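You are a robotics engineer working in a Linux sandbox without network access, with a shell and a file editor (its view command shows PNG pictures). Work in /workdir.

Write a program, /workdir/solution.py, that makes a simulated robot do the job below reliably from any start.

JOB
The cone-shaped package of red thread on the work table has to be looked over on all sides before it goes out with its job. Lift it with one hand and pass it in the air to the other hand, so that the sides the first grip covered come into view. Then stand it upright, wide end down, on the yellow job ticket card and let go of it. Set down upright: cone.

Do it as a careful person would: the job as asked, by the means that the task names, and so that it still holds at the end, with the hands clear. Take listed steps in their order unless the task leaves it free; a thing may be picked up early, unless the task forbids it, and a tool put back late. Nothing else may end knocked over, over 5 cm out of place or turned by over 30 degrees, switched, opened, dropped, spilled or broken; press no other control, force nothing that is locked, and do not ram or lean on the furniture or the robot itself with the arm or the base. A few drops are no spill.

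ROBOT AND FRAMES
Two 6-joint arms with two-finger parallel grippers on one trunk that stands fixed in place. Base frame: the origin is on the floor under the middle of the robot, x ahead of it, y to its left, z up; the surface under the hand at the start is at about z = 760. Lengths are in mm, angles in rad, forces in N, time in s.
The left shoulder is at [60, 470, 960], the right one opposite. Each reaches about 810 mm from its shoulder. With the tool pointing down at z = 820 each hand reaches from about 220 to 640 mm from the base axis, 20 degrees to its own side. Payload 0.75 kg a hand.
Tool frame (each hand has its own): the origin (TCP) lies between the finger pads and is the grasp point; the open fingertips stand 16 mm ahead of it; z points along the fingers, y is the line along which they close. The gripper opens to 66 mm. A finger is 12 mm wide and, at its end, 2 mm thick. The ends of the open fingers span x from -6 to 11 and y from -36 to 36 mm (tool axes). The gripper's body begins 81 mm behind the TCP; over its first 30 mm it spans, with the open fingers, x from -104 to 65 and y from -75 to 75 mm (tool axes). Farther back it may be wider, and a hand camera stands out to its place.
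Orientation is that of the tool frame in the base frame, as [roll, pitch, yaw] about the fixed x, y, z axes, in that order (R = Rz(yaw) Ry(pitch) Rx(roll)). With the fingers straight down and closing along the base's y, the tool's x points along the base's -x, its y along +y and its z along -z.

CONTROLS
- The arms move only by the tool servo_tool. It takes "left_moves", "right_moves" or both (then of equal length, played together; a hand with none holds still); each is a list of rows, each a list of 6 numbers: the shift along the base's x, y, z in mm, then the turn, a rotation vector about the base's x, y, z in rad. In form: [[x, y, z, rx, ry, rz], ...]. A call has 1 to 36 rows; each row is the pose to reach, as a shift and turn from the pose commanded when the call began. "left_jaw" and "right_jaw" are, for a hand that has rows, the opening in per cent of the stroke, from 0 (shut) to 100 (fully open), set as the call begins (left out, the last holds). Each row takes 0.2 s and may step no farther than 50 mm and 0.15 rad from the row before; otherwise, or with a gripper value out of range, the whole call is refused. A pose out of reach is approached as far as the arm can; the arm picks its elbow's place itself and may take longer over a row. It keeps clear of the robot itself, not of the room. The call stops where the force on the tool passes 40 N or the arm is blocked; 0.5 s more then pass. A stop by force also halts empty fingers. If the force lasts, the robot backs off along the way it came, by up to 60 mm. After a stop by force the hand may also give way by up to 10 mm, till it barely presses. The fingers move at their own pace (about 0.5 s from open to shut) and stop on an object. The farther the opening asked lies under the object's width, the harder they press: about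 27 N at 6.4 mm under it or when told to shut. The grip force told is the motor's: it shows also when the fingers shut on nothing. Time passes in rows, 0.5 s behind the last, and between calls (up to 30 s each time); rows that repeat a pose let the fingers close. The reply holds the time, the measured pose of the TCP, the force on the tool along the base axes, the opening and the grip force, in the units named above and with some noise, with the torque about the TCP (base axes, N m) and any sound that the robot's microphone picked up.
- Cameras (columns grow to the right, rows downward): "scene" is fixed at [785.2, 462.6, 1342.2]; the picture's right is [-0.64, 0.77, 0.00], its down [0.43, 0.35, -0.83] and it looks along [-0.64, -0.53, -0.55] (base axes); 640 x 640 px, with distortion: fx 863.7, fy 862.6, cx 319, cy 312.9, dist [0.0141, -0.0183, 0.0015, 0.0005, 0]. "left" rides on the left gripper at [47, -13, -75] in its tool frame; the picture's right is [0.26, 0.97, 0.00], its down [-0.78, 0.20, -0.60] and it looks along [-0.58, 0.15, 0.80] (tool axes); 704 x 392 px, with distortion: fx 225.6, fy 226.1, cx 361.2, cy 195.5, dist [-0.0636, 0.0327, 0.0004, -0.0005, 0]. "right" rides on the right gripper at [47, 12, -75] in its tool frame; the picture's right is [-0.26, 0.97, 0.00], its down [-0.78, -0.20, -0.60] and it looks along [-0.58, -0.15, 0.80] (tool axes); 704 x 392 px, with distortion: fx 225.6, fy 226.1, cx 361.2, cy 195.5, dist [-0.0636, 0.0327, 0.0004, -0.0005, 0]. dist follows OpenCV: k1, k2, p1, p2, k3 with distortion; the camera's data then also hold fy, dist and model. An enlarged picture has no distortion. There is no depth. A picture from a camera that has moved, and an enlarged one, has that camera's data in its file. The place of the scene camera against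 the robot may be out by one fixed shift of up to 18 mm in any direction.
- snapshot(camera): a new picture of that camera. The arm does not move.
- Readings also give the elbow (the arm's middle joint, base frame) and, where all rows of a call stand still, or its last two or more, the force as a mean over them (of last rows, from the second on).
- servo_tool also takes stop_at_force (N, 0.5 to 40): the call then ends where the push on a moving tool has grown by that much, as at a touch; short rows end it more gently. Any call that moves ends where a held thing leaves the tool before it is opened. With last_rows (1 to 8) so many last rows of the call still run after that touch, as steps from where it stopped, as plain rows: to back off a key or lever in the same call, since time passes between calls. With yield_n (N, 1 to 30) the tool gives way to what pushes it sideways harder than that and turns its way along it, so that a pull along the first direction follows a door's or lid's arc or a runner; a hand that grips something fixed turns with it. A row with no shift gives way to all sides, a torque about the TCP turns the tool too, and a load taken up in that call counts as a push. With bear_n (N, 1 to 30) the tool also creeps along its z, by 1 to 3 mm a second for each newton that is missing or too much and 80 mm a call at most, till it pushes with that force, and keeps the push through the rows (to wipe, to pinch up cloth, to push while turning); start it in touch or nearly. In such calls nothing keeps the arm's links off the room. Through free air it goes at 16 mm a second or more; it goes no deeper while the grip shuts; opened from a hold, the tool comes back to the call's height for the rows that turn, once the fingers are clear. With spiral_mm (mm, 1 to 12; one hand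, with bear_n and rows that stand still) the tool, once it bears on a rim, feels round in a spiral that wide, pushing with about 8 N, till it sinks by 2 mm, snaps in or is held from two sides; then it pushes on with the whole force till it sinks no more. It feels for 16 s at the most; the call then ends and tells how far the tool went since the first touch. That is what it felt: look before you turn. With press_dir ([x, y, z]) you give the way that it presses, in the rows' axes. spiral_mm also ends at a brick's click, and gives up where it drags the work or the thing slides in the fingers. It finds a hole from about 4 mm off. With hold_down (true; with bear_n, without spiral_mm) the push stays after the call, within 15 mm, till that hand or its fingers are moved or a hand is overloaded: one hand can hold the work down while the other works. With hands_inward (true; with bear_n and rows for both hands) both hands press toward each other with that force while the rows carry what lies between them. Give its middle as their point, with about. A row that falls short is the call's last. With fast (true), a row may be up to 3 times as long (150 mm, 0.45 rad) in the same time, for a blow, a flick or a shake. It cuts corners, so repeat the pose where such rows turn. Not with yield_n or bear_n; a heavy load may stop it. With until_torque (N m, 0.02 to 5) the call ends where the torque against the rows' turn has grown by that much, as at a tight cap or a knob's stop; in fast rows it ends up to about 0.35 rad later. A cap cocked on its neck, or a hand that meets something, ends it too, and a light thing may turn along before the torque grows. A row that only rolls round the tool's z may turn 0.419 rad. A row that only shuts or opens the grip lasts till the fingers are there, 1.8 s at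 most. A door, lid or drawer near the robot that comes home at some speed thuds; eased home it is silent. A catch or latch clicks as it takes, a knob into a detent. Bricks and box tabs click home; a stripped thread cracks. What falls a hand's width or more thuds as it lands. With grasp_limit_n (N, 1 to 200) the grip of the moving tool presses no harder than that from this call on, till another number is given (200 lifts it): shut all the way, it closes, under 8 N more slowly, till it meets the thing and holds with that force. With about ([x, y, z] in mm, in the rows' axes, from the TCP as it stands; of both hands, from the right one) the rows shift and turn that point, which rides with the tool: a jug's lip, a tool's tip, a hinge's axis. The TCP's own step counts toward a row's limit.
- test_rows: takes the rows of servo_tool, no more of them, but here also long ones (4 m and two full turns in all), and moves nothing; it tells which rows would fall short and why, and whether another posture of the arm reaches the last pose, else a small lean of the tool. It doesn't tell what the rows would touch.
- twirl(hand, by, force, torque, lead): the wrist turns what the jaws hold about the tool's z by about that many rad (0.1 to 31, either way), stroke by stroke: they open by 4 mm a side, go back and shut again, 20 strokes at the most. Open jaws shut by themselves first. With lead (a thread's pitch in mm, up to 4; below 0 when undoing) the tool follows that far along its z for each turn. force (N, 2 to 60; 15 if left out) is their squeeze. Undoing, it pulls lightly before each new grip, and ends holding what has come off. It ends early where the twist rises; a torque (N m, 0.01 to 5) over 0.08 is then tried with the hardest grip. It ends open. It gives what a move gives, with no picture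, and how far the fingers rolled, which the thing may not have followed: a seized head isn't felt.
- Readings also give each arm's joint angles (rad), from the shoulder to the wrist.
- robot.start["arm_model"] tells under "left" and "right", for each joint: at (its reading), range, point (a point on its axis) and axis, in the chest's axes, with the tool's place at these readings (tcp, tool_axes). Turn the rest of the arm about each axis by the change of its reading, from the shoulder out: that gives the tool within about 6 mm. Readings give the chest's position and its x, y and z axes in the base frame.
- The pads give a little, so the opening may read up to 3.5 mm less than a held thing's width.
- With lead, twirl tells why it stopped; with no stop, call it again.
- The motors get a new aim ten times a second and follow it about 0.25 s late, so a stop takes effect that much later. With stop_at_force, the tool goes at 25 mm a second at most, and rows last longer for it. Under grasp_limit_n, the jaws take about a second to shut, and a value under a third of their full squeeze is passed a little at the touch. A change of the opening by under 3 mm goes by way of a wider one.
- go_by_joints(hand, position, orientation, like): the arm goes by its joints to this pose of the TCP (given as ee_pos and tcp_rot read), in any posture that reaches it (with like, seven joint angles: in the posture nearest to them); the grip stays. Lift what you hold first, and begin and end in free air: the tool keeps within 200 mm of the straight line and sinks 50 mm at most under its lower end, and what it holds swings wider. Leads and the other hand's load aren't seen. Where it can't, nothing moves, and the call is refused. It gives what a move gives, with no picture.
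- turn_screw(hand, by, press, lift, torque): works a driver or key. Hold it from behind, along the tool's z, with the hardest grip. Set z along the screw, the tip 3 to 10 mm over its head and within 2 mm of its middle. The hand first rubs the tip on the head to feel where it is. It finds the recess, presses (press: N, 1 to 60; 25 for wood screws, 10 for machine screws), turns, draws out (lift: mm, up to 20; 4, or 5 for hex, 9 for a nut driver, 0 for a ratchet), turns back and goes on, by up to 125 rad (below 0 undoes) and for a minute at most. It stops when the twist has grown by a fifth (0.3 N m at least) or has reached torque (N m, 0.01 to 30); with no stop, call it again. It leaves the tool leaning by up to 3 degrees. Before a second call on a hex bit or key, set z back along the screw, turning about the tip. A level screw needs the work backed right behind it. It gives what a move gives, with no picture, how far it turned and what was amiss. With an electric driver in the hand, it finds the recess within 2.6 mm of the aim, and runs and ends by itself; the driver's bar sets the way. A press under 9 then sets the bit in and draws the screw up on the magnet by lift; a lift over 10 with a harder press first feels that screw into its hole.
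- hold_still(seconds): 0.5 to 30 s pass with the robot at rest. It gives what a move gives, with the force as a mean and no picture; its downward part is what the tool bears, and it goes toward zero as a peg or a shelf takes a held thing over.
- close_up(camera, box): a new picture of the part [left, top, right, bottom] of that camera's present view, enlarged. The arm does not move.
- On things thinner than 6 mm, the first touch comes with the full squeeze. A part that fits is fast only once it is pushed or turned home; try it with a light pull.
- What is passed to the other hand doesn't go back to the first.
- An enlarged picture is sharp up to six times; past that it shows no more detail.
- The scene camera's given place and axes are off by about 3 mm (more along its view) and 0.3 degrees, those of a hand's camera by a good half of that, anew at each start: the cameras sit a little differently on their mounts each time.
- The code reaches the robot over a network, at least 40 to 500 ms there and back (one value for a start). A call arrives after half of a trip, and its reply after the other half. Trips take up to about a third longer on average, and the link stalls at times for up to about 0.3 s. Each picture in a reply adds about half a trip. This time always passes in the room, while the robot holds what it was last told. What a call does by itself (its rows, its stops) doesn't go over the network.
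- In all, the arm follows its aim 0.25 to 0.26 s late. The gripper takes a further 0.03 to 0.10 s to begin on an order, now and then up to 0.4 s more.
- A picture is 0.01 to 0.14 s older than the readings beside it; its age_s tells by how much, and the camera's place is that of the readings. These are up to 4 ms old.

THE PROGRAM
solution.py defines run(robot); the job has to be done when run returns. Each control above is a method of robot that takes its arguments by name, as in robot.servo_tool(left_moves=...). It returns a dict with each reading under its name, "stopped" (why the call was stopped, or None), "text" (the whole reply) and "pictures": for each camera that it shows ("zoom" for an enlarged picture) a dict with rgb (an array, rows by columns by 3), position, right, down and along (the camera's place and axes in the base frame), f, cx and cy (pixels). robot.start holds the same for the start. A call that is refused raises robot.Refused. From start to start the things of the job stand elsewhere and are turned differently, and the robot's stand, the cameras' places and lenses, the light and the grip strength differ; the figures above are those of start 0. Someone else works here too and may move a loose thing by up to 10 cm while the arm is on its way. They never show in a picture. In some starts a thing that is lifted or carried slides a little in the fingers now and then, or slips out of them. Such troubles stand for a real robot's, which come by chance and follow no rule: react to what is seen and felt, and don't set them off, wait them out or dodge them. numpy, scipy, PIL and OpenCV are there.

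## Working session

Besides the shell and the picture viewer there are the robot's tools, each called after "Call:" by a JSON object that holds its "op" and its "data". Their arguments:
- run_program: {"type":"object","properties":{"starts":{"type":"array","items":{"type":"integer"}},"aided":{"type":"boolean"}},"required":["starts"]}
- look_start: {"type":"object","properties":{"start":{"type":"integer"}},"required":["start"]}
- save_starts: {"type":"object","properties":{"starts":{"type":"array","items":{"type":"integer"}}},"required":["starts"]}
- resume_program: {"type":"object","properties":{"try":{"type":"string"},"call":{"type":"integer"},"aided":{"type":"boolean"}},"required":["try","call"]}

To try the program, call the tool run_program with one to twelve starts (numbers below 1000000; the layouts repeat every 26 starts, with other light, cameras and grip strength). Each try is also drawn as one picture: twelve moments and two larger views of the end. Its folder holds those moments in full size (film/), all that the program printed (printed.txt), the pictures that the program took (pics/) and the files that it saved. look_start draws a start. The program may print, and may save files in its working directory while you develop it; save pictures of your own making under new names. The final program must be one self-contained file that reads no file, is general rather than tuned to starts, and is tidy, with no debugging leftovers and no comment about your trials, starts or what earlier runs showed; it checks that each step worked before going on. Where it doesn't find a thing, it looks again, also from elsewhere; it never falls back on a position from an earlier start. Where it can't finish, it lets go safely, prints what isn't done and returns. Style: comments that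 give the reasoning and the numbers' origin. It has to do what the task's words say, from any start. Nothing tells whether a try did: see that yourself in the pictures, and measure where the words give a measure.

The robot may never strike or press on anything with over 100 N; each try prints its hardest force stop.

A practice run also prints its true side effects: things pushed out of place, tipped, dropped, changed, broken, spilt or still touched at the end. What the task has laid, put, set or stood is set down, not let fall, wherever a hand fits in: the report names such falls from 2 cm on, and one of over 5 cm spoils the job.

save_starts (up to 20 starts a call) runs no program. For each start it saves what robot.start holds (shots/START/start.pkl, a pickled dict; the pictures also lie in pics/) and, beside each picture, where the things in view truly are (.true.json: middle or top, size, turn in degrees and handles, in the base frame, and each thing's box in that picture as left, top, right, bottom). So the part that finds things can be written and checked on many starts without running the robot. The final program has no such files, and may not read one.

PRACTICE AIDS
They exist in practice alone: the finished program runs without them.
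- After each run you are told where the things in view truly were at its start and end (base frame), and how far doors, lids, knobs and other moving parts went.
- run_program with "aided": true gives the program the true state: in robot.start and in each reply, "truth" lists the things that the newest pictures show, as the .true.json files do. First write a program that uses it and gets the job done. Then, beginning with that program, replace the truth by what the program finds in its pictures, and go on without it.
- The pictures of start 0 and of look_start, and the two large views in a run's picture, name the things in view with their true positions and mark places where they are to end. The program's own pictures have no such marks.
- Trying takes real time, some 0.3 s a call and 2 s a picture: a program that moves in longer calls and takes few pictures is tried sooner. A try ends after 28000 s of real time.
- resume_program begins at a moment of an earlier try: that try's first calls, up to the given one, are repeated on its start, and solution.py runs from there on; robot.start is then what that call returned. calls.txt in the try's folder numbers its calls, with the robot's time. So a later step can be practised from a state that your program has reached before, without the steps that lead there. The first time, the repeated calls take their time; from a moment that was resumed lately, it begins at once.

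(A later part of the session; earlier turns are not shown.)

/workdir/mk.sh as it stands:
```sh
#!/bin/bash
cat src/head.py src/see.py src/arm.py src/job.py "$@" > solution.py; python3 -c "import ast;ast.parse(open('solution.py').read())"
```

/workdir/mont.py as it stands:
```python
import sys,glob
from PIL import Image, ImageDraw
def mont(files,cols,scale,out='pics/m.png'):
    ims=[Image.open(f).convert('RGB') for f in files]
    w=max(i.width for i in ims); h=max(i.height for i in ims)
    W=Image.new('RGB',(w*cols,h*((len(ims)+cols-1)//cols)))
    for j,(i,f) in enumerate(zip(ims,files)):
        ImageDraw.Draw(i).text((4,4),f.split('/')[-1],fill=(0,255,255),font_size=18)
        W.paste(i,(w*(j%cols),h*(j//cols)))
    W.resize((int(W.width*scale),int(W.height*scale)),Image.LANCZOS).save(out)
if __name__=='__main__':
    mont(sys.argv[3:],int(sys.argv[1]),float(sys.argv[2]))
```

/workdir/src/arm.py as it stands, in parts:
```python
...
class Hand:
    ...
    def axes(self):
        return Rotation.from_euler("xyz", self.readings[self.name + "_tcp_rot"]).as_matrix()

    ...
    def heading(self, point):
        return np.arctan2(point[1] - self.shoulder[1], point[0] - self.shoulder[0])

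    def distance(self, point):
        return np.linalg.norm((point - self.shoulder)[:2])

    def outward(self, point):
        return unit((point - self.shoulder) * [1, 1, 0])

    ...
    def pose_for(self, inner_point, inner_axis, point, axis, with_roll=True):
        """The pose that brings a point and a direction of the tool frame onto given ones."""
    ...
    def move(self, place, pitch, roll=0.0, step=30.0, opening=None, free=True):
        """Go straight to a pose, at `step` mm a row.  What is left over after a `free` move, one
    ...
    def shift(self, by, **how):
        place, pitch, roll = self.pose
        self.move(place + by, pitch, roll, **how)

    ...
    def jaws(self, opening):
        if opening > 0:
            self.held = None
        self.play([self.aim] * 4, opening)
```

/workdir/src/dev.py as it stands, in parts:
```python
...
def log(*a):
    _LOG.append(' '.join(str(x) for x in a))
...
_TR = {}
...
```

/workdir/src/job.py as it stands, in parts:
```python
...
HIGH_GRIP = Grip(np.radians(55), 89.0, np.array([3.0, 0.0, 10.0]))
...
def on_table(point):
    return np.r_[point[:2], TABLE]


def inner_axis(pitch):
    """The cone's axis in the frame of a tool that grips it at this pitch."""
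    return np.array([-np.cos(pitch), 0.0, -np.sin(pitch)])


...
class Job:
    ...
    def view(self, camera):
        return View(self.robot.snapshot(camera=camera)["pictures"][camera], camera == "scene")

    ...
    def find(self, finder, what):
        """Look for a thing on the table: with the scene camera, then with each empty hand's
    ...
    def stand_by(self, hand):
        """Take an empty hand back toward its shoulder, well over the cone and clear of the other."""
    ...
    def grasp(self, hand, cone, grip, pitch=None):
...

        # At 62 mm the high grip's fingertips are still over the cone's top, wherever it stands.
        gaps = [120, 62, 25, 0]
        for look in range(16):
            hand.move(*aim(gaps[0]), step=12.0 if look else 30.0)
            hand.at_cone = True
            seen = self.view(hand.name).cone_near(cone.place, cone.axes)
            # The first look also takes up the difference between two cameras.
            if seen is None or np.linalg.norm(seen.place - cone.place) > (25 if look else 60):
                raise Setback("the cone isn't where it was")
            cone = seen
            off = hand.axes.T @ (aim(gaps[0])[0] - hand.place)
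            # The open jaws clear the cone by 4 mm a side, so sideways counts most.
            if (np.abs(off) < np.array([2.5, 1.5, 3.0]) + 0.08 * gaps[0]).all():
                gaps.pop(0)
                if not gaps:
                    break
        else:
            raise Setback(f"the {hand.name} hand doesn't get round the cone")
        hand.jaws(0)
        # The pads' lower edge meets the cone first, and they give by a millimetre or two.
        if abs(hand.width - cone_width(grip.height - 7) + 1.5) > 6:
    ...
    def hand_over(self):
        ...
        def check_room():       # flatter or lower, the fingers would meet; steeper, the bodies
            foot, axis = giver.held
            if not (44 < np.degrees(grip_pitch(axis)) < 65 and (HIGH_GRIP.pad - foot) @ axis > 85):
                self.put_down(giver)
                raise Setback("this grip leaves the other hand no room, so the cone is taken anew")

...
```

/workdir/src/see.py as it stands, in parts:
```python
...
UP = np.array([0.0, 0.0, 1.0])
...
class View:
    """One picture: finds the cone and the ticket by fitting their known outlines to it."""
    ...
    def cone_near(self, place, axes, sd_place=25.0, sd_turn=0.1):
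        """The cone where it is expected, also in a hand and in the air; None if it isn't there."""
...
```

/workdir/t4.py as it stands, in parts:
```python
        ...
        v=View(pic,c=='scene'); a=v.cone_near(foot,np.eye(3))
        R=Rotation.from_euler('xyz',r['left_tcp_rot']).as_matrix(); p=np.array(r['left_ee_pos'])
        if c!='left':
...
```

Call:
{"op": "run_program", "data": {"starts": [25,17,9,16], "aided": true}}

```text
start 25: the program ran to its end; ended at 113 s after 78 calls; force stops 0; side effects: none; picture: runs/011_start25/film.png
truly, at the start (base frame, mm): cone of thread middle [452.0, 99.0, 818.0], turned 18.0 degrees; job ticket middle [435.0, -95.0, 760.0], turned -106.0 degrees; patch pocket pattern middle [695.0, -135.0, 760.0], turned 94.0 degrees; collar pattern middle [651.0, 90.0, 760.0], turned 91.0 degrees; pattern weight middle [660.0, 265.0, 780.0], turned 170.0 degrees
truly, at the end (base frame, mm): cone of thread middle [437.0, -92.0, 819.0], turned 8.0 degrees; job ticket middle [436.0, -94.0, 760.0], turned -106.0 degrees; pattern weight middle [660.0, 265.0, 780.0], turned 170.0 degrees; collar pattern middle [651.0, 90.0, 760.0], turned 91.0 degrees; pattern weight middle [655.0, 350.0, 780.0], turned -150.0 degrees
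truly, parts that move: tare key slides from 0 (shut) to 2 (open) mm: -0 at the start, -0 to -0 on the way, -0 at the end; scale power key slides from 0 (shut) to 2 (open) mm: -0 at the start, -0 to -0 on the way, -0 at the end
Done: the cone has changed hands in the air and stands on the ticket.

start 17: the program ran to its end; ended at 118 s after 70 calls; force stops 0; side effects: none; picture: runs/011_start17/film.png
truly, at the start (base frame, mm): cone of thread middle [612.0, 246.0, 818.0], turned 162.0 degrees; job ticket middle [546.0, -184.0, 760.0], turned 118.0 degrees; pencil middle [720.0, 657.0, 845.0], turned 90.0 degrees
truly, at the end (base frame, mm): cone of thread middle [546.0, -181.0, 819.0], turned 114.0 degrees; job ticket middle [548.0, -183.0, 760.0], turned 118.0 degrees
truly, parts that move: tare key slides from 0 (shut) to 2 (open) mm: -0 at the start, -0 to -0 on the way, -0 at the end; scale power key slides from 0 (shut) to 2 (open) mm: -0 at the start, -0 to -0 on the way, -0 at the end
Setback: the cone isn't where it was.
Done: the cone has changed hands in the air and stands on the ticket.

start 9: the program ran to its end; ended at 76 s after 57 calls; force stops 0; side effects: none; picture: runs/011_start9/film.png
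truly, at the start (base frame, mm): cone of thread middle [403.0, 112.0, 818.0], turned -120.0 degrees; job ticket middle [518.0, -32.0, 761.0], turned -168.0 degrees; collar pattern middle [601.0, 240.0, 760.0], turned 91.0 degrees; placket pattern middle [675.0, 210.0, 760.0], turned 87.0 degrees; patch pocket pattern middle [645.0, 15.0, 760.0], turned 94.0 degrees; pattern weight middle [610.0, 415.0, 780.0], turned 170.0 degrees; tare key middle [788.0, 220.0, 815.0], slid to -0.0 (shut 0.0, open 2.0); pattern weight middle [695.0, 400.0, 780.0], turned 90.0 degrees
truly, at the end (base frame, mm): cone of thread middle [517.0, -29.0, 819.0], turned -127.0 degrees; job ticket middle [519.0, -31.0, 760.0], turned -168.0 degrees; collar pattern middle [601.0, 240.0, 760.0], turned 91.0 degrees; pattern weight middle [610.0, 415.0, 780.0], turned 170.0 degrees; placket pattern middle [675.0, 210.0, 760.0], turned 87.0 degrees
truly, parts that move: tare key slides from 0 (shut) to 2 (open) mm: -0 at the start, -0 to -0 on the way, -0 at the end; scale power key slides from 0 (shut) to 2 (open) mm: -0 at the start, -0 to -0 on the way, -0 at the end
Done: the cone has changed hands in the air and stands on the ticket.

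start 16: the program ran to its end; ended at 70 s after 67 calls; force stops 0; side effects: none; picture: runs/011_start16/film.png
truly, at the start (base frame, mm): cone of thread middle [467.0, -284.0, 818.0], turned -171.0 degrees; job ticket middle [342.0, -211.0, 760.0], turned -165.0 degrees; patch pocket pattern middle [502.0, -410.0, 760.0], turned 49.0 degrees; eraser middle [562.0, -654.0, 766.0], turned 125.0 degrees; steel weighing pan middle [706.0, -552.0, 864.0], turned 45.0 degrees; placket pattern middle [661.0, -293.0, 760.0], turned 42.0 degrees; collar pattern middle [630.0, -220.0, 760.0], turned 46.0 degrees; bench scale middle [738.0, -520.0, 812.0], turned 45.0 degrees
truly, at the end (base frame, mm): cone of thread middle [341.0, -213.0, 819.0], turned -165.0 degrees; job ticket middle [342.0, -213.0, 760.0], turned -165.0 degrees; patch pocket pattern middle [502.0, -410.0, 760.0], turned 49.0 degrees; collar pattern middle [630.0, -220.0, 760.0], turned 46.0 degrees; placket pattern middle [661.0, -293.0, 760.0], turned 42.0 degrees
truly, parts that move: tare key slides from 0 (shut) to 2 (open) mm: -0 at the start, -0 to -0 on the way, -0 at the end
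Done: the cone has changed hands in the air and stands on the ticket.
```

```bash
cd /workdir; cut -c1-170 runs/011_start25/log.txt; for s in 17 9 16; do echo == $s; grep -v near runs/011_start$s/log.txt | tail -16 | cut -c1-170; done; python3 mont.py 2 0.9 $(for s in 25 17 9 16; do ls runs/011_start$s/pics/*zoom.png | head -1; done)
```

```text
  2   5.2 l to [290.1 206.2 980. ] d 99 err [-0.9  1.2 -5.7] p/r [51.  0.] sag [  0 -10  -5  -1] w 65.8 ([452.0, 99.0, 818.0], 0)
  4  10.5 r to [ 290.1 -206.3  980. ] d 94 err [-2.  -1.9 -5.4] p/r [51.  0.] sag [-1 -6 -6 -7] w 66.0 ([452.0, 99.0, 818.0], 0)
  7  14.4 l to [391.8 135.9 957.2] d 127 err [ 1.1 -0.  -6.2] p/r [56. -0.] sag [ -2 -25  -4   2] w 65.8 ([452.0, 99.0, 818.0], 0)
  8      near [10.5  6.5  7. ] [ 0.3  2.6 57.2] 0.95 0.98
  9  16.8 l to [399.2 147.1 962.1] d 16 err [-2.3  0.1  0.7] p/r [53.  0.] sag [  1 -18 -12   6] w 65.8 ([452.0, 99.0, 818.0], 0)
 10      near [ 0.3 -1.5  1.2] [ 0.2  2.8 57.2] 0.95 0.98
 11  19.8 l to [424.4 122.2 916.6] d 59 err [ 1.2  0.5 -1.2] p/r [54. -0.] sag [ -1 -22  -8   2] w 65.8 ([452.0, 99.0, 818.0], 0)
 12      near [-1.9  1.3 -0.5] [ 0.2  2.8 57.2] 0.97 0.89
 13  22.4 l to [438.5 108.2 886.4] d 34 err [-0.9 -0.5  0.4] p/r [53. -0.] sag [  1 -21  -6  -4] w 65.8 ([452.0, 99.0, 818.0], 0)
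 14      near [-0.9  0.9 -0.8] [ 0.4  2.7 57.2] 0.97 0.86
 15  25.0 l to [448.8  98.6 865.7] d 25 err [2.  1.1 0.5] p/r [53. -0.] sag [ -3 -22  -3  -5] w 65.8 ([452.0, 99.0, 818.0], 0)
 16      near [-0.6  0.2 -0.2] [ 0.7  2.5 57.2] 0.98 0.8
 17  27.2 l to [448.6  98.5 865.5] d 2 err [-0.5 -1.6 -0.3] p/r [54.  0.] sag [  0 -25   1  -8] w 65.8 ([452.0, 99.0, 818.0], 0)
 18      near [ 0.1  0.1 -0. ] [ 0.6  2.5 57.2] 0.98 0.83
 19  29.6 l to [448.6  98.6 865.5] d 1 err [-0.6  1.3 -2.8] p/r [54.  0.] sag [ -1 -28  -2  -8] w 65.8 ([452.0, 99.0, 818.0], 0)
 20      near [ 0.5 -0.1  0.1] [ 0.5  2.6 57.2] 0.98 0.88
 21  31.8 l to [449.   98.6 865.6] d 3 err [ 0.2 -1.4  2.9] p/r [53.  0.] sag [  0 -24  -1  -7] w 65.8 ([452.0, 99.0, 818.0], 0)
 22      near [-0.9  0.1 -0. ] [ 0.8  2.5 57.2] 0.98 0.78
 23  33.9 l to [448.5  98.5 865.6] d 3 err [ 0.8 -0.9  3.1] p/r [53. -0.] sag [  1 -19   0  -4] w 65.8 ([452.0, 99.0, 818.0], 0)
 24      near [-0.1 -0.  -0.2] [ 0.7  2.5 57.2] 0.98 0.79
 25  36.1 l to [448.3  98.5 865.4] d 3 err [-2.1  2.1 -3.7] p/r [54.  0.] sag [  1 -20  -8  -5] w 65.8 ([452.0, 99.0, 818.0], 0)
 26      near [0.9 0.1 0. ] [ 0.4  2.6 57.2] 0.98 0.92
 27  38.4 l to [448.6  98.9 865.3] d 4 err [ 1.3  0.6 -0.7] p/r [54. -0.] sag [ -2 -24  -3  -9] w 65.8 ([452.0, 99.0, 818.0], 0)
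 28      near [-0.5 -0.2  0.2] [ 0.6  2.6 57.2] 0.98 0.83
 29  40.6 l to [448.5  98.5 865.6] d 1 err [-0.4 -2.6  1. ] p/r [53.  0.] sag [  2 -25  -1  -3] w 65.8 ([452.0, 99.0, 818.0], 0)
 30      near [-0.4  0.2  0.1] [ 0.6  2.5 57.2] 0.98 0.8
 31  42.8 l to [448.2  98.7 865.7] d 2 err [-1.5  0.9 -1.3] p/r [54. -0.] sag [  3 -24  -5  -5] w 65.8 ([452.0, 99.0, 818.0], 0)
 32      near [0.6 0.1 0.2] [ 0.5  2.6 57.2] 0.98 0.89
 33  45.6 l jaws 0 w 48.5 25.6 ([454.0, 102.0, 819.0], 0)
 34  48.1 l to [447.2 102.2 933.1] d 68 err [ 0.9  1.9 -2.8] p/r [54. -0.] sag [ -1 -26 -11   2] w 48.5 ([454.0, 104.0, 884.0], 1)
 35      near [2.  3.4 0.6] [ 0.7  3.3 57.2] 0.98 0.89
       in hand: pad height 87.1 off [-4.1  2.8  3. ] pitch/side [55.8  2.5]
 36  51.5 l to [467.7   4.8 932.1] d 101 err [-0.5  1.  -0.1] p/r [56.  0.] sag [ -1 -22 -19   7] w 48.5 ([473.0, 6.0, 886.0], 2)
 37      near [-0.1 -0.3 -0.1] [ 1.9  1.7 57.2] 0.98 0.89
       in hand: pad height 87.2 off [-4.3  2.7  3.1] pitch/side [55.8  2.6]
 38  54.7 r to [393.  -87.6 930.6] d 167 err [ 1.2  1.1 -4.6] p/r [18. -0.] sag [  0 -20   1  -7] w 66.0 ([473.0, 6.0, 886.0], 2)
 39      near [ 22.7 -21.6 -19.8] [ 6.3 -3.3 56.9] 0.92 0.92
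 40  57.5 r to [ 414.6 -109.6  909.6] d 34 err [-2.  -2.  -2.6] p/r [18.  7.] sag [  0 -20  -9  -3] w 66.0 ([473.0, 5.0, 887.0], 2)
 41      near [2.9 0.5 2.7] [ 6.2 -3.5 56.9] 0.95 0.92
 42  60.7 r to [456.  -69.7 895. ] d 61 err [1.3 1.1 1.3] p/r [17.  7.] sag [  0 -21  -2  -8] w 66.0 ([473.0, 5.0, 887.0], 2)
 43      near [-3.4  3.8  3.3] [ 6.6 -3.5 56.8] 0.97 0.94
 44  63.5 r to [478.1 -40.9 887.5] d 35 err [ 0.4 -0.1 -1.5] p/r [17.  8.] sag [  0 -25  -2  -2] w 66.0 ([473.0, 5.0, 886.0], 2)
 45      near [-2.3  0.9  1.3] [ 7.  -3.3 56.8] 0.98 0.95
 46  66.0 r to [493.  -22.7 881.4] d 23 err [-1.   0.6  0.3] p/r [18.  7.] sag [ -1 -24  -3  -2] w 66.0 ([474.0, 5.0, 886.0], 2)
 47      near [-1.6  1.   0.4] [ 7.4 -2.9 56.7] 0.98 0.94
 48  68.9 r jaws 0 w 58.4 25.1 ([474.0, 4.0, 886.0], 1)
 52  73.0 l jaws 60 w 59.6 0.2 ([474.0, 4.0, 886.0], 1)
 53  75.4 l to [441.4  33.8 989.8] d 70 err [ 0.5 -1.9  0.2] p/r [56.  0.] sag [  0 -30  -4  -4] w 59.6 ([474.0, 4.0, 885.0], 1)
 54  78.2 l to [290.1 206.2 980. ] d 231 err [-0.2  1.8  6.4] p/r [49.  0.] sag [-3 -7 -9 -2] w 65.7 ([474.0, 4.0, 885.0], 1)
 55      near [ 1.6 -2.4 -0.7] [ 6.5 -1.3 56.9] 0.96 0.97
       in hand: pad height 53.5 off [-1.3 -1.7  4.9] pitch/side [14.3  1.8]
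 57  82.6 r to [ 424.4 -109.9  868.9] d 111 err [-0.9 -2.3 -3.6] p/r [15.  2.] sag [  1 -26  -9  -5] w 58.4 ([406.0, -86.0, 871.0], 5)
 58      near [ 0.2 -0.1  0.2] [ 0.9 -0.3 57.3] 0.97 0.96
       in hand: pad height 53.3 off [-1.3 -2.1  4.8] pitch/side [14.4  1.5]
 59  86.0 l to [348.2  19.1 949.4] d 201 err [-0.4 -0.8 -7.8] p/r [49.  0.] sag [ -1 -23 -10   4] w 65.7 ([406.0, -87.0, 871.0], 5)
 60      near [-15.2  16.2  17.2] [-3.7  3.3 57.1] 0.96 0.88
 61      near [-0.2  0.4  0.9] [-4.1  3.8 57. ] 0.98 0.88
       gauge [ 24.3  -5.3 -50.1] [-5.1  0.9] true (([ 29.,  -8., -53.]), 5)
 62  89.7 r to [ 452.9 -118.5  830.8] d 46 err [1.  3.  2.8] p/r [17.  6.] sag [ -2 -28  -2   3] w 58.4 ([437.0, -89.0, 839.0], 1)
 63      near [-14.   15.7  15.3] [ 0.5  3.4 57.2] 0.94 0.83
 64      near [-0.   1.   0.9] [ 0.2  3.7 57.2] 0.98 0.84
       gauge [ -3.7  -4.6 -18.9] [-0.8  0.9] true (([ -3.,  -6., -20.]), 1)
 65  92.8 r to [ 451.  -120.9  829.7] d 7 err [-1.4 -1.4 -1.9] p/r [18.  7.] sag [ -2 -25  -7  -6] w 58.4 ([433.0, -95.0, 833.0], 1)
 66      near [-14.2  15.3  15.7] [ 2.1  3.1 57.2] 0.95 0.84
 67      near [-0.3  0.7  0.9] [ 1.7  3.5 57.2] 0.98 0.85
       gauge [  2.4   2.2 -13. ] [0.7 0.7] true (([  2.,   1., -13.]), 1)
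 68  96.8 r to [ 452.  -120.1  810.8] d 17 err [1.9 0.8 3.3] p/r [18.  7.] sag [ -2 -25  -7  -6] w 58.4 ([437.0, -92.0, 819.0], 1)
 70      near [-14.7  15.1  15.9] [ 1.9  2.7 57.2] 0.96 0.84
 71      near [0.1 1.1 0.8] [ 1.5  2.7 57.2] 0.98 0.84
       gauge [-2.  -1.1  0.3] [ 0.5 -0.1] true (([-2., -2.,  0.]), 1)
 72 101.7 r jaws 66 w 66.0 0.1 ([437.0, -92.0, 819.0], 0)
 73 104.1 r to [ 404.7 -163.5  835.8] d 70 err [ 2.8 -0.8  2.2] p/r [17.  8.] sag [  3 -24  -3  -2] w 66.0 ([437.0, -92.0, 819.0], 0)
 74 106.1 r to [ 385.  -184.1  950. ] d 115 err [-1.6 -1.1  2. ] p/r [17.  8.] sag [  3 -16 -11   3] w 66.0 ([437.0, -92.0, 819.0], 0)
 75 108.7 r to [ 290.1 -206.3  980. ] d 99 err [-1.   1.5  4.2] p/r [49.  0.] sag [-2 -7 -8  3] w 66.0 ([437.0, -92.0, 819.0], 0)
 76      near [-13.9  14.8  14.8] [ 1.3  2.7 57.2] 0.94 0.97
 77      near [-0.3  1.3  1.1] [ 0.9  2.9 57.2] 0.98 0.99
       gauge [-2.  -1.1  0.8] [-0.1  0.1] true (([-1., -2.,  0.]), 0)
 78 113.0 l to [290.1 206.2 980. ] d 202 err [-0.3  0.9  6.7] p/r [49.  0.] sag [ -2  -2 -11   3] w 65.7 ([437.0, -92.0, 819.0], 0)
PRINT Done: the cone has changed hands in the air and stands on the ticket.
== 17
 51  87.3 r to [ 533.1 -177.6  869. ] d 189 err [-0.4 -1.1 -2.7] p/r [16.  0.] sag [  1 -25  -7  -7] w 56.1 ([537.0, -180.0, 861.0], 1)
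       in hand: pad height 57.5 off [-1.1 -1.3  4.2] pitch/side [15.  -0.5]
 53  91.3 l to [448.2 -55.6 949.4] d 309 err [ -1.   -1.1 -10.7] p/r [49. -1.] sag [  1 -23 -10   3] w 66.1 ([536.0, -181.0, 860.0], 1)
       gauge [  7.7  -0.6 -38.8] [-0.8  0.2] true (([ 10.,  -3., -40.]), 1)
 56  94.6 r to [ 540.8 -180.2  841.1] d 25 err [0.8 0.1 1.5] p/r [16.  1.] sag [  2 -25  -5  -1] w 56.1 ([546.0, -182.0, 837.0], 0)
       gauge [ -2.   -0.6 -17.2] [-0.4 -0.4] true (([  0.,  -2., -19.]), 0)
 59  98.6 r to [ 539.6 -180.7  821.4] d 21 err [0.8 1.2 2.8] p/r [15.  1.] sag [  2 -25  -5  -1] w 56.1 ([545.0, -181.0, 819.0], 1)
 60 100.1 r to [ 539.6 -180.7  818.4] d 6 err [1.7 1.9 5.8] p/r [15.  1.] sag [  2 -25  -5  -1] w 56.1 ([545.0, -181.0, 819.0], 0)
       gauge [ 0.5 -0.7  1. ] [-0.7  0.2] true (([ 2., -3.,  0.]), 0)
 64 105.2 r jaws 66 w 66.1 0.2 ([546.0, -181.0, 819.0], 0)
 65 107.5 r to [ 483.6 -213.5  842.8] d 70 err [0.2 1.6 0.3] p/r [15.  1.] sag [ -1 -26  -2  -2] w 66.1 ([546.0, -181.0, 819.0], 0)
 66 109.5 r to [ 458.2 -227.5  950. ] d 111 err [-1.3 -1.1  2.1] p/r [15.  1.] sag [  0 -18  -8   2] w 66.1 ([546.0, -181.0, 819.0], 0)
 67 113.0 r to [ 290.2 -206.1  980. ] d 170 err [-0.  -0.7  3.5] p/r [49. -0.] sag [ 1 -7 -9  0] w 66.1 ([546.0, -181.0, 819.0], 0)
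       gauge [ 0.  -0.2  2. ] [ 0.2 -0.5] true (([ 2., -2.,  0.]), 0)
 70 117.9 l to [290.1 206.4 980. ] d 310 err [ 0.2 -0.2  6.4] p/r [49.  0.] sag [ 1 -9 -5 -3] w 66.1 ([546.0, -181.0, 819.0], 0)
PRINT Done: the cone has changed hands in the air and stands on the ticket.
== 9
       in hand: pad height 52.9 off [-1.  -0.8  3.8] pitch/side [14.9 -0.2]
 39  52.5 r to [524.6 -34.4 868.3] d 77 err [ 0.3 -2.2 -3.1] p/r [16. -0.] sag [  2 -26  -7 -10] w 57.6 ([535.0, -48.0, 869.0], 1)
       in hand: pad height 52.8 off [-1.2 -0.7  4.3] pitch/side [14.9 -0.1]
 41  55.4 l to [425.6  77.6 949.4] d 190 err [ 3.2 -0.1 -3.7] p/r [49.  0.] sag [ -2 -24   1  -4] w 65.7 ([536.0, -48.0, 869.0], 1)
       gauge [-20.1  15.7 -48.8] [-0.1 -1.1] true (([-18.,  16., -50.]), 1)
 44  58.3 r to [505.6 -20.  832.1] d 42 err [0.5 1.  2.2] p/r [16. -1.] sag [  2 -24  -5 -10] w 57.6 ([516.0, -30.0, 838.0], 0)
       gauge [  0.2  -1.4 -18.2] [-0.3 -0.1] true (([  1.,  -3., -18.]), 0)
 47  61.7 r to [506.3 -20.4 812.1] d 22 err [-0.2  1.8  3.4] p/r [16. -1.] sag [  2 -24  -5 -10] w 57.6 ([516.0, -30.0, 819.0], 1)
       gauge [ 1.3 -0.8  0.5] [-0.4  0.4] true (([ 2., -2.,  0.]), 1)
 51  65.9 r jaws 66 w 65.9 0.2 ([517.0, -29.0, 819.0], 0)
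 52  68.1 r to [458.3 -66.  834.7] d 70 err [-2.   0.5 -0.8] p/r [16. -1.] sag [ -1 -25  -8  -6] w 65.9 ([517.0, -29.0, 819.0], 0)
 53  70.0 r to [435.3 -86.9 950. ] d 119 err [0.9 1.6 1.8] p/r [15. -1.] sag [ -2 -29  -4   4] w 65.9 ([517.0, -29.0, 819.0], 0)
 54  72.4 r to [ 290.  -206.3  980. ] d 191 err [-0.3 -3.7  6.6] p/r [49.  0.] sag [ 4 -3 -6 -8] w 65.9 ([517.0, -29.0, 819.0], 0)
       gauge [ 1.  -0.6  1.2] [-0.2  0.3] true (([ 2., -2.,  0.]), 0)
 57  75.9 l to [290.  206.3 980. ] d 193 err [-1.8  2.2  2.1] p/r [49. -0.] sag [ -2  -7 -10  -1] w 65.7 ([517.0, -29.0, 819.0], 0)
PRINT Done: the cone has changed hands in the air and stands on the ticket.
== 16
       in hand: pad height 56.3 off [-1.  -0.1  3.7] pitch/side [14.5  0.2]
 49  52.4 l to [ 341.4 -200.4  871.7] d 243 err [-1.3  1.3 -3.2] p/r [14.  0.] sag [  1 -29 -13   8] w 56.7 ([342.0, -200.0, 864.0], 1)
       in hand: pad height 56.2 off [-1.   0.6  3.8] pitch/side [14.6  0.2]
 51  54.1 r to [ 233.4 -306.9  949.4] d 119 err [0.1 0.5 2.4] p/r [48.  0.] sag [-1 -1 -8  1] w 65.5 ([342.0, -200.0, 864.0], 1)
       gauge [ -1.3 -11.3 -44.5] [-0.6  0.4] true (([  0., -11., -45.]), 1)
 54  55.9 l to [ 339.4 -211.1  839.1] d 31 err [ 1.3  0.  -1.2] p/r [15. -0.] sag [ -1 -32  -7   2] w 56.7 ([342.0, -212.0, 833.0], 0)
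       gauge [ -0.9  -0.1 -14.5] [-0.2 -0.1] true (([  0.,   1., -14.]), 0)
 57  58.1 l to [ 339.8 -211.2  819.4] d 18 err [ 0.1 -1.2  4. ] p/r [15. -0.] sag [ -1 -32  -7   2] w 56.7 ([341.0, -213.0, 819.0], 0)
       gauge [0.1 0.1 0.2] [-0.1  0.1] true (([1., 0., 0.]), 0)
 61  61.1 l jaws 66 w 66.1 0.0 ([341.0, -213.0, 819.0], 0)
 62  63.0 l to [ 314.2 -149.9  841.3] d 69 err [-0.7  0.8 -1.1] p/r [16. -0.] sag [  0 -30 -11  -1] w 66.1 ([341.0, -213.0, 819.0], 0)
 63  64.6 l to [ 302.1 -121.3  950. ] d 113 err [ 0.1 -0.4  3.6] p/r [15. -1.] sag [  0 -26 -10   1] w 66.1 ([341.0, -213.0, 819.0], 0)
 64  67.6 l to [290.  206.2 980. ] d 329 err [-0.7  0.9  6.9] p/r [49.  0.] sag [  0  -3 -13   2] w 66.1 ([341.0, -213.0, 819.0], 0)
       gauge [ 0.1 -0.   0.4] [-0.1 -0.1] true (([1., 0., 0.]), 0)
 67  69.8 r to [ 289.9 -206.5  980. ] d 120 err [ 0.3  1.  -3.9] p/r [51. -0.] sag [ -2 -16  -1  -7] w 65.5 ([341.0, -213.0, 819.0], 0)
PRINT Done: the cone has changed hands in the air and stands on the ticket.
```

View /workdir/pics/m.png

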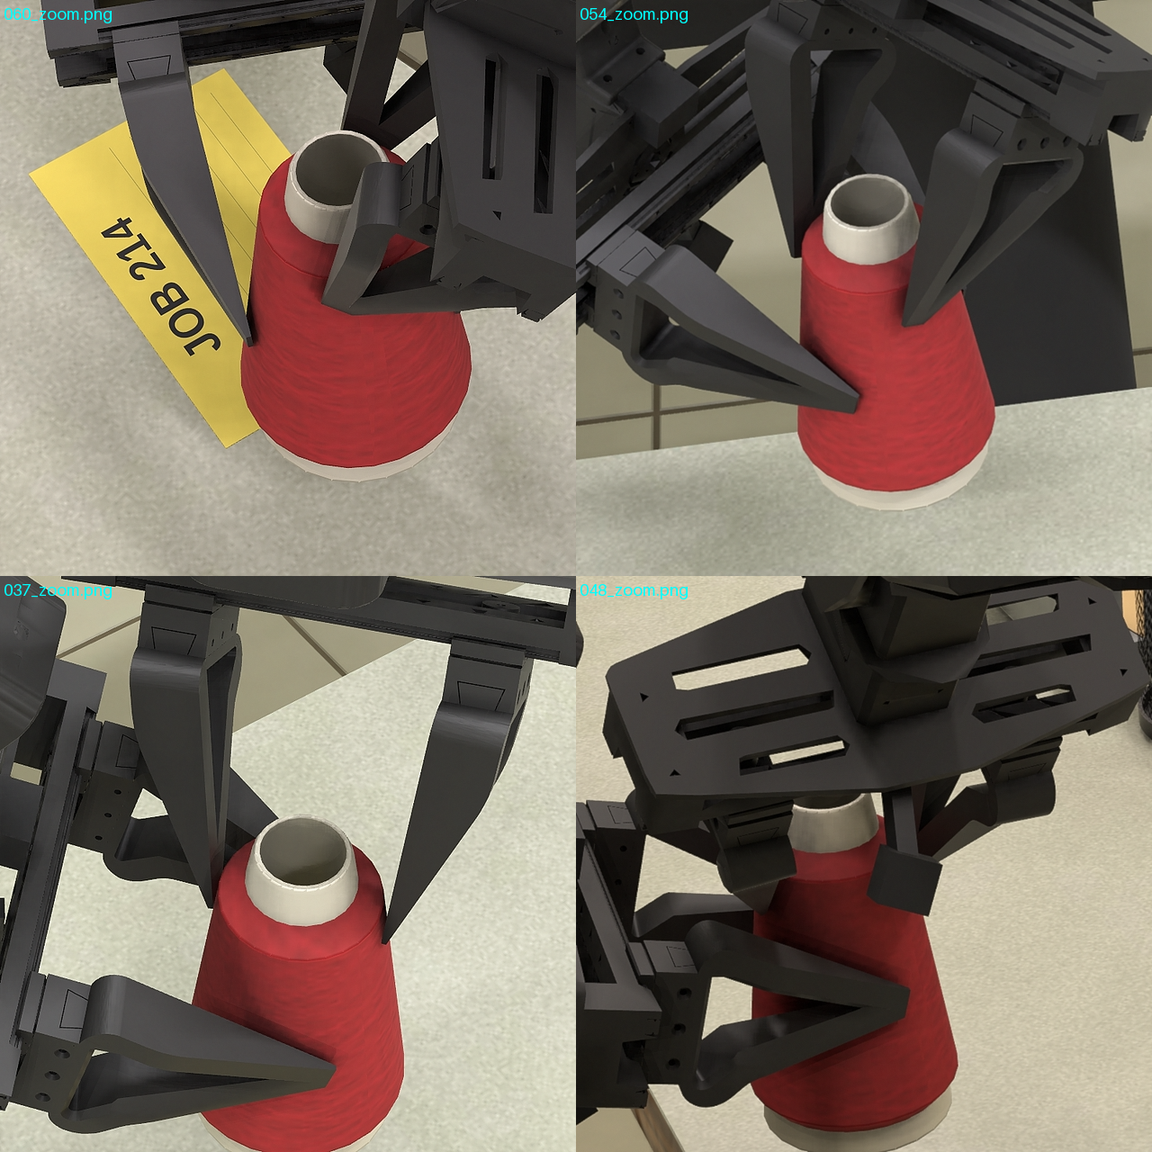

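```bash
cd /workdir; python3 - <<'EOF'
j=open('src/job.py').read()
j=j.replace('''> (25 if look else 60):''','''> (25 if look else 75):''')
j=j.replace('''            # The open jaws clear the cone by 4 mm a side, so sideways counts most.
            if (np.abs(off) < np.array([2.5, 1.5, 3.0]) + 0.08 * gaps[0]).all():''','''            # The open jaws clear the cone by 4 mm a side, so sideways counts most.  Friction lets
            # the arm settle no better than 2 or 3 mm, so later tries ask for less.
            if (np.abs(off) < np.array([2.0, 1.5, 2.5]) + 0.07 * gaps[0] + 0.15 * look).all():''')
j=j.replace("@ axis > 85)","@ axis > 84)")
open('src/job.py','w').write(j)
EOF
cat > src/inj_topple.py <<'EOF'

def _knock(job, hand, psi=None):
    for h in job.hands: job.stand_by(h)
    cone = job.find(View.cone_on_table, "cone")
    cone = cone._replace(place=on_table(cone.place), axes=np.eye(3))
    hand.move(*hand.pose_for(HIGH_GRIP.pad + 80 * UP, inner_axis(1.1), cone.place + 89 * UP, UP, False))
    cone = job.view(hand.name).cone_near(cone.place, cone.axes)
    rng = np.random.default_rng(int(abs(job.readings['left_ee_pos'][0] * 1000 + job.readings['t'] * 977)))
    while True:
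        psi = rng.uniform(-np.pi, np.pi)
        d = np.array([np.cos(psi), np.sin(psi), 0])
        end = cone.place + 110 * d
        if 400 < end[0] < 600 and hand.distance(end) < 690: break
    log('KNOCK toward', round(np.degrees(psi)), 'rel', round(np.degrees(psi - hand.heading(cone.place))))
    hand.jaws(0)
    p = cone.place + 150 * UP - 45 * d - 6 * hand.outward(cone.place)
    hand.move(p, 1.2); hand.move(p - 42 * UP, 1.2)
    hand.move(p - 42 * UP + 100 * d, 1.2, step=20.0, free=False)
    hand.shift(70 * UP)
    job.stand_by(hand)
_attempt0 = Job.attempt
def _at(self):
    if not hasattr(self, 'knocked'):
        self.knocked = True
        _knock(self, self.hands[0])
    _attempt0(self)
Job.attempt = _at
_cot = View.cone_on_table
def _cot2(self):
    s = _cot(self)
    log('       on table', s and (s.place, np.degrees([np.arctan2(s.axes[1,2], s.axes[0,2]), np.arcsin(s.axes[2,2])]), s.place + 58.5 * s.axes[:,2], round(s.score, 2)), _TR.get('c'))
    return s
View.cone_on_table = _cot2
EOF
./mk.sh src/dev.py src/inj_topple.py
```

```text
(no output)
```

Call:
{"op": "run_program", "data": {"starts": [0,6,8,14,20,23], "aided": true}}

```text
start 0: the program ran to its end; ended at 89 s after 70 calls; force stops 0; side effects: none; picture: runs/012_start0/film.png
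truly, at the start (base frame, mm): cone of thread middle [456.0, 152.0, 818.0], turned -16.0 degrees; job ticket middle [408.0, 27.0, 760.0], turned -167.0 degrees; collar pattern middle [651.0, 290.0, 760.0], turned 91.0 degrees; pattern weight middle [660.0, 465.0, 780.0], turned 170.0 degrees; placket pattern middle [725.0, 260.0, 760.0], turned 87.0 degrees; patch pocket pattern middle [695.0, 65.0, 760.0], turned 94.0 degrees
truly, at the end (base frame, mm): cone of thread middle [410.0, 32.0, 819.0], turned -24.0 degrees; job ticket middle [409.0, 28.0, 760.0], turned -167.0 degrees; collar pattern middle [651.0, 290.0, 760.0], turned 91.0 degrees
truly, parts that move: tare key slides from 0 (shut) to 2 (open) mm: -0 at the start, -0 to -0 on the way, -0 at the end
Done: the cone has changed hands in the air and stands on the ticket.

start 6: the program ran to its end; ended at 85 s after 65 calls; force stops 0; side effects: none; picture: runs/012_start6/film.png
truly, at the start (base frame, mm): cone of thread middle [415.0, 68.0, 818.0], turned 34.0 degrees; job ticket middle [446.0, -45.0, 760.0], turned 179.0 degrees; collar pattern middle [601.0, 190.0, 760.0], turned 91.0 degrees; pattern weight middle [610.0, 365.0, 780.0], turned 170.0 degrees; placket pattern middle [675.0, 160.0, 760.0], turned 87.0 degrees; patch pocket pattern middle [645.0, -35.0, 760.0], turned 94.0 degrees; pattern weight middle [695.0, 350.0, 780.0], turned 90.0 degrees; tare key middle [788.0, 169.0, 815.0], slid to -0.0 (shut 0.0, open 2.0)
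truly, at the end (base frame, mm): cone of thread middle [444.0, -40.0, 819.0], turned 36.0 degrees; job ticket middle [447.0, -44.0, 760.0], turned 179.0 degrees; collar pattern middle [601.0, 190.0, 760.0], turned 91.0 degrees; pattern weight middle [610.0, 365.0, 780.0], turned 170.0 degrees; placket pattern middle [675.0, 160.0, 760.0], turned 87.0 degrees; pattern weight middle [605.0, 450.0, 780.0], turned -150.0 degrees
truly, parts that move: tare key slides from 0 (shut) to 2 (open) mm: -0 at the start, -0 to -0 on the way, -0 at the end; scale power key slides from 0 (shut) to 2 (open) mm: -0 at the start, -0 to -0 on the way, -0 at the end
Done: the cone has changed hands in the air and stands on the ticket.

start 8: the program ran to its end; ended at 138 s after 94 calls; force stops 0; side effects: none; picture: runs/012_start8/film.png
truly, at the start (base frame, mm): cone of thread middle [454.0, 140.0, 818.0], turned 102.0 degrees; job ticket middle [423.0, -96.0, 760.0], turned 19.0 degrees; collar pattern middle [601.0, 290.0, 760.0], turned 91.0 degrees; patch pocket pattern middle [645.0, 65.0, 760.0], turned 94.0 degrees; placket pattern middle [675.0, 260.0, 760.0], turned 87.0 degrees
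truly, at the end (base frame, mm): cone of thread middle [423.0, -94.0, 819.0], turned -26.0 degrees; job ticket middle [423.0, -96.0, 760.0], turned 19.0 degrees; collar pattern middle [601.0, 290.0, 760.0], turned 91.0 degrees; patch pocket pattern middle [645.0, 65.0, 760.0], turned 94.0 degrees; placket pattern middle [675.0, 260.0, 760.0], turned 87.0 degrees
truly, parts that move: tare key slides from 0 (shut) to 2 (open) mm: -0 at the start, -0 to -0 on the way, -0 at the end; scale power key slides from 0 (shut) to 2 (open) mm: -0 at the start, -0 to -0 on the way, -0 at the end
Setback: this grip leaves the other hand no room, so the cone is taken anew.
Done: the cone has changed hands in the air and stands on the ticket.

start 14: the program ran to its end; ended at 95 s after 71 calls; force stops 0; side effects: none; picture: runs/012_start14/film.png
truly, at the start (base frame, mm): cone of thread middle [447.0, 102.0, 818.0], turned -113.0 degrees; job ticket middle [475.0, -92.0, 760.0], turned -85.0 degrees
truly, at the end (base frame, mm): cone of thread middle [475.0, -89.0, 819.0], turned -148.0 degrees; job ticket middle [477.0, -90.0, 760.0], turned -85.0 degrees; collar pattern middle [651.0, 290.0, 760.0], turned 91.0 degrees
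truly, parts that move: tare key slides from 0 (shut) to 2 (open) mm: -0 at the start, -0 to -0 on the way, -0 at the end
Done: the cone has changed hands in the air and stands on the ticket.

start 20: the program ran to its end; ended at 148 s after 115 calls; force stops 0; side effects: none; picture: runs/012_start20/film.png
truly, at the start (base frame, mm): cone of thread middle [445.0, 98.0, 818.0], turned 31.0 degrees; job ticket middle [550.0, -14.0, 760.0], turned -172.0 degrees; collar pattern middle [651.0, 240.0, 760.0], turned 91.0 degrees; pattern weight middle [660.0, 415.0, 780.0], turned 170.0 degrees
truly, at the end (base frame, mm): cone of thread middle [550.0, -12.0, 819.0], turned -112.0 degrees; job ticket middle [551.0, -13.0, 760.0], turned -172.0 degrees; collar pattern middle [651.0, 240.0, 760.0], turned 91.0 degrees
truly, parts that move: tare key slides from 0 (shut) to 2 (open) mm: -0 at the start, -0 to -0 on the way, -0 at the end; scale power key slides from 0 (shut) to 2 (open) mm: -0 at the start, -0 to -0 on the way, -0 at the end
Setback: this grip leaves the other hand no room, so the cone is taken anew.
Setback: the cone isn't where it was.
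Setback: the cone has slipped out of the left hand.
Done: the cone has changed hands in the air and stands on the ticket.

start 23: the program ran to its end; ended at 13 s after 7 calls; force stops 0; side effects: none; picture: runs/012_start23/film.png
truly, at the start (base frame, mm): cone of thread middle [412.0, 145.0, 818.0], turned -121.0 degrees; job ticket middle [450.0, 7.0, 760.0], turned 151.0 degrees; collar pattern middle [601.0, 240.0, 760.0], turned 91.0 degrees; patch pocket pattern middle [645.0, 15.0, 760.0], turned 94.0 degrees; pattern weight middle [610.0, 415.0, 780.0], turned 170.0 degrees; placket pattern middle [675.0, 210.0, 760.0], turned 87.0 degrees; pattern weight middle [695.0, 400.0, 780.0], turned 90.0 degrees
truly, at the end (base frame, mm): cone of thread middle [432.0, 217.0, 818.0], turned -117.0 degrees; job ticket middle [450.0, 7.0, 760.0], turned 151.0 degrees; collar pattern middle [601.0, 240.0, 760.0], turned 91.0 degrees; placket pattern middle [675.0, 210.0, 760.0], turned 87.0 degrees; patch pocket pattern middle [645.0, 15.0, 760.0], turned 94.0 degrees; pattern weight middle [610.0, 415.0, 780.0], turned 170.0 degrees; pattern weight middle [695.0, 400.0, 780.0], turned 90.0 degrees; pattern weight middle [605.0, 500.0, 780.0], turned -150.0 degrees
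truly, parts that move: tare key slides from 0 (shut) to 2 (open) mm: -0 at the start, -0 to -0 on the way, -0 at the end
Traceback (most recent call last):
  File "solution.py", line 876, in run
    try: _run(_Robot(robot))
         ~~~~^^^^^^^^^^^^^^^
  File "solution.py", line 814, in run
    step()
    ~~~~^^
  File "solution.py", line 904, in _at
    _knock(self, self.hands[0])
    ~~~~~~^^^^^^^^^^^^^^^^^^^^^
  File "solution.py", line 891, in _knock
    end = cone.place + 110 * d
          ^^^^^^^^^^
AttributeError: 'NoneType' object has no attribute 'place'
```

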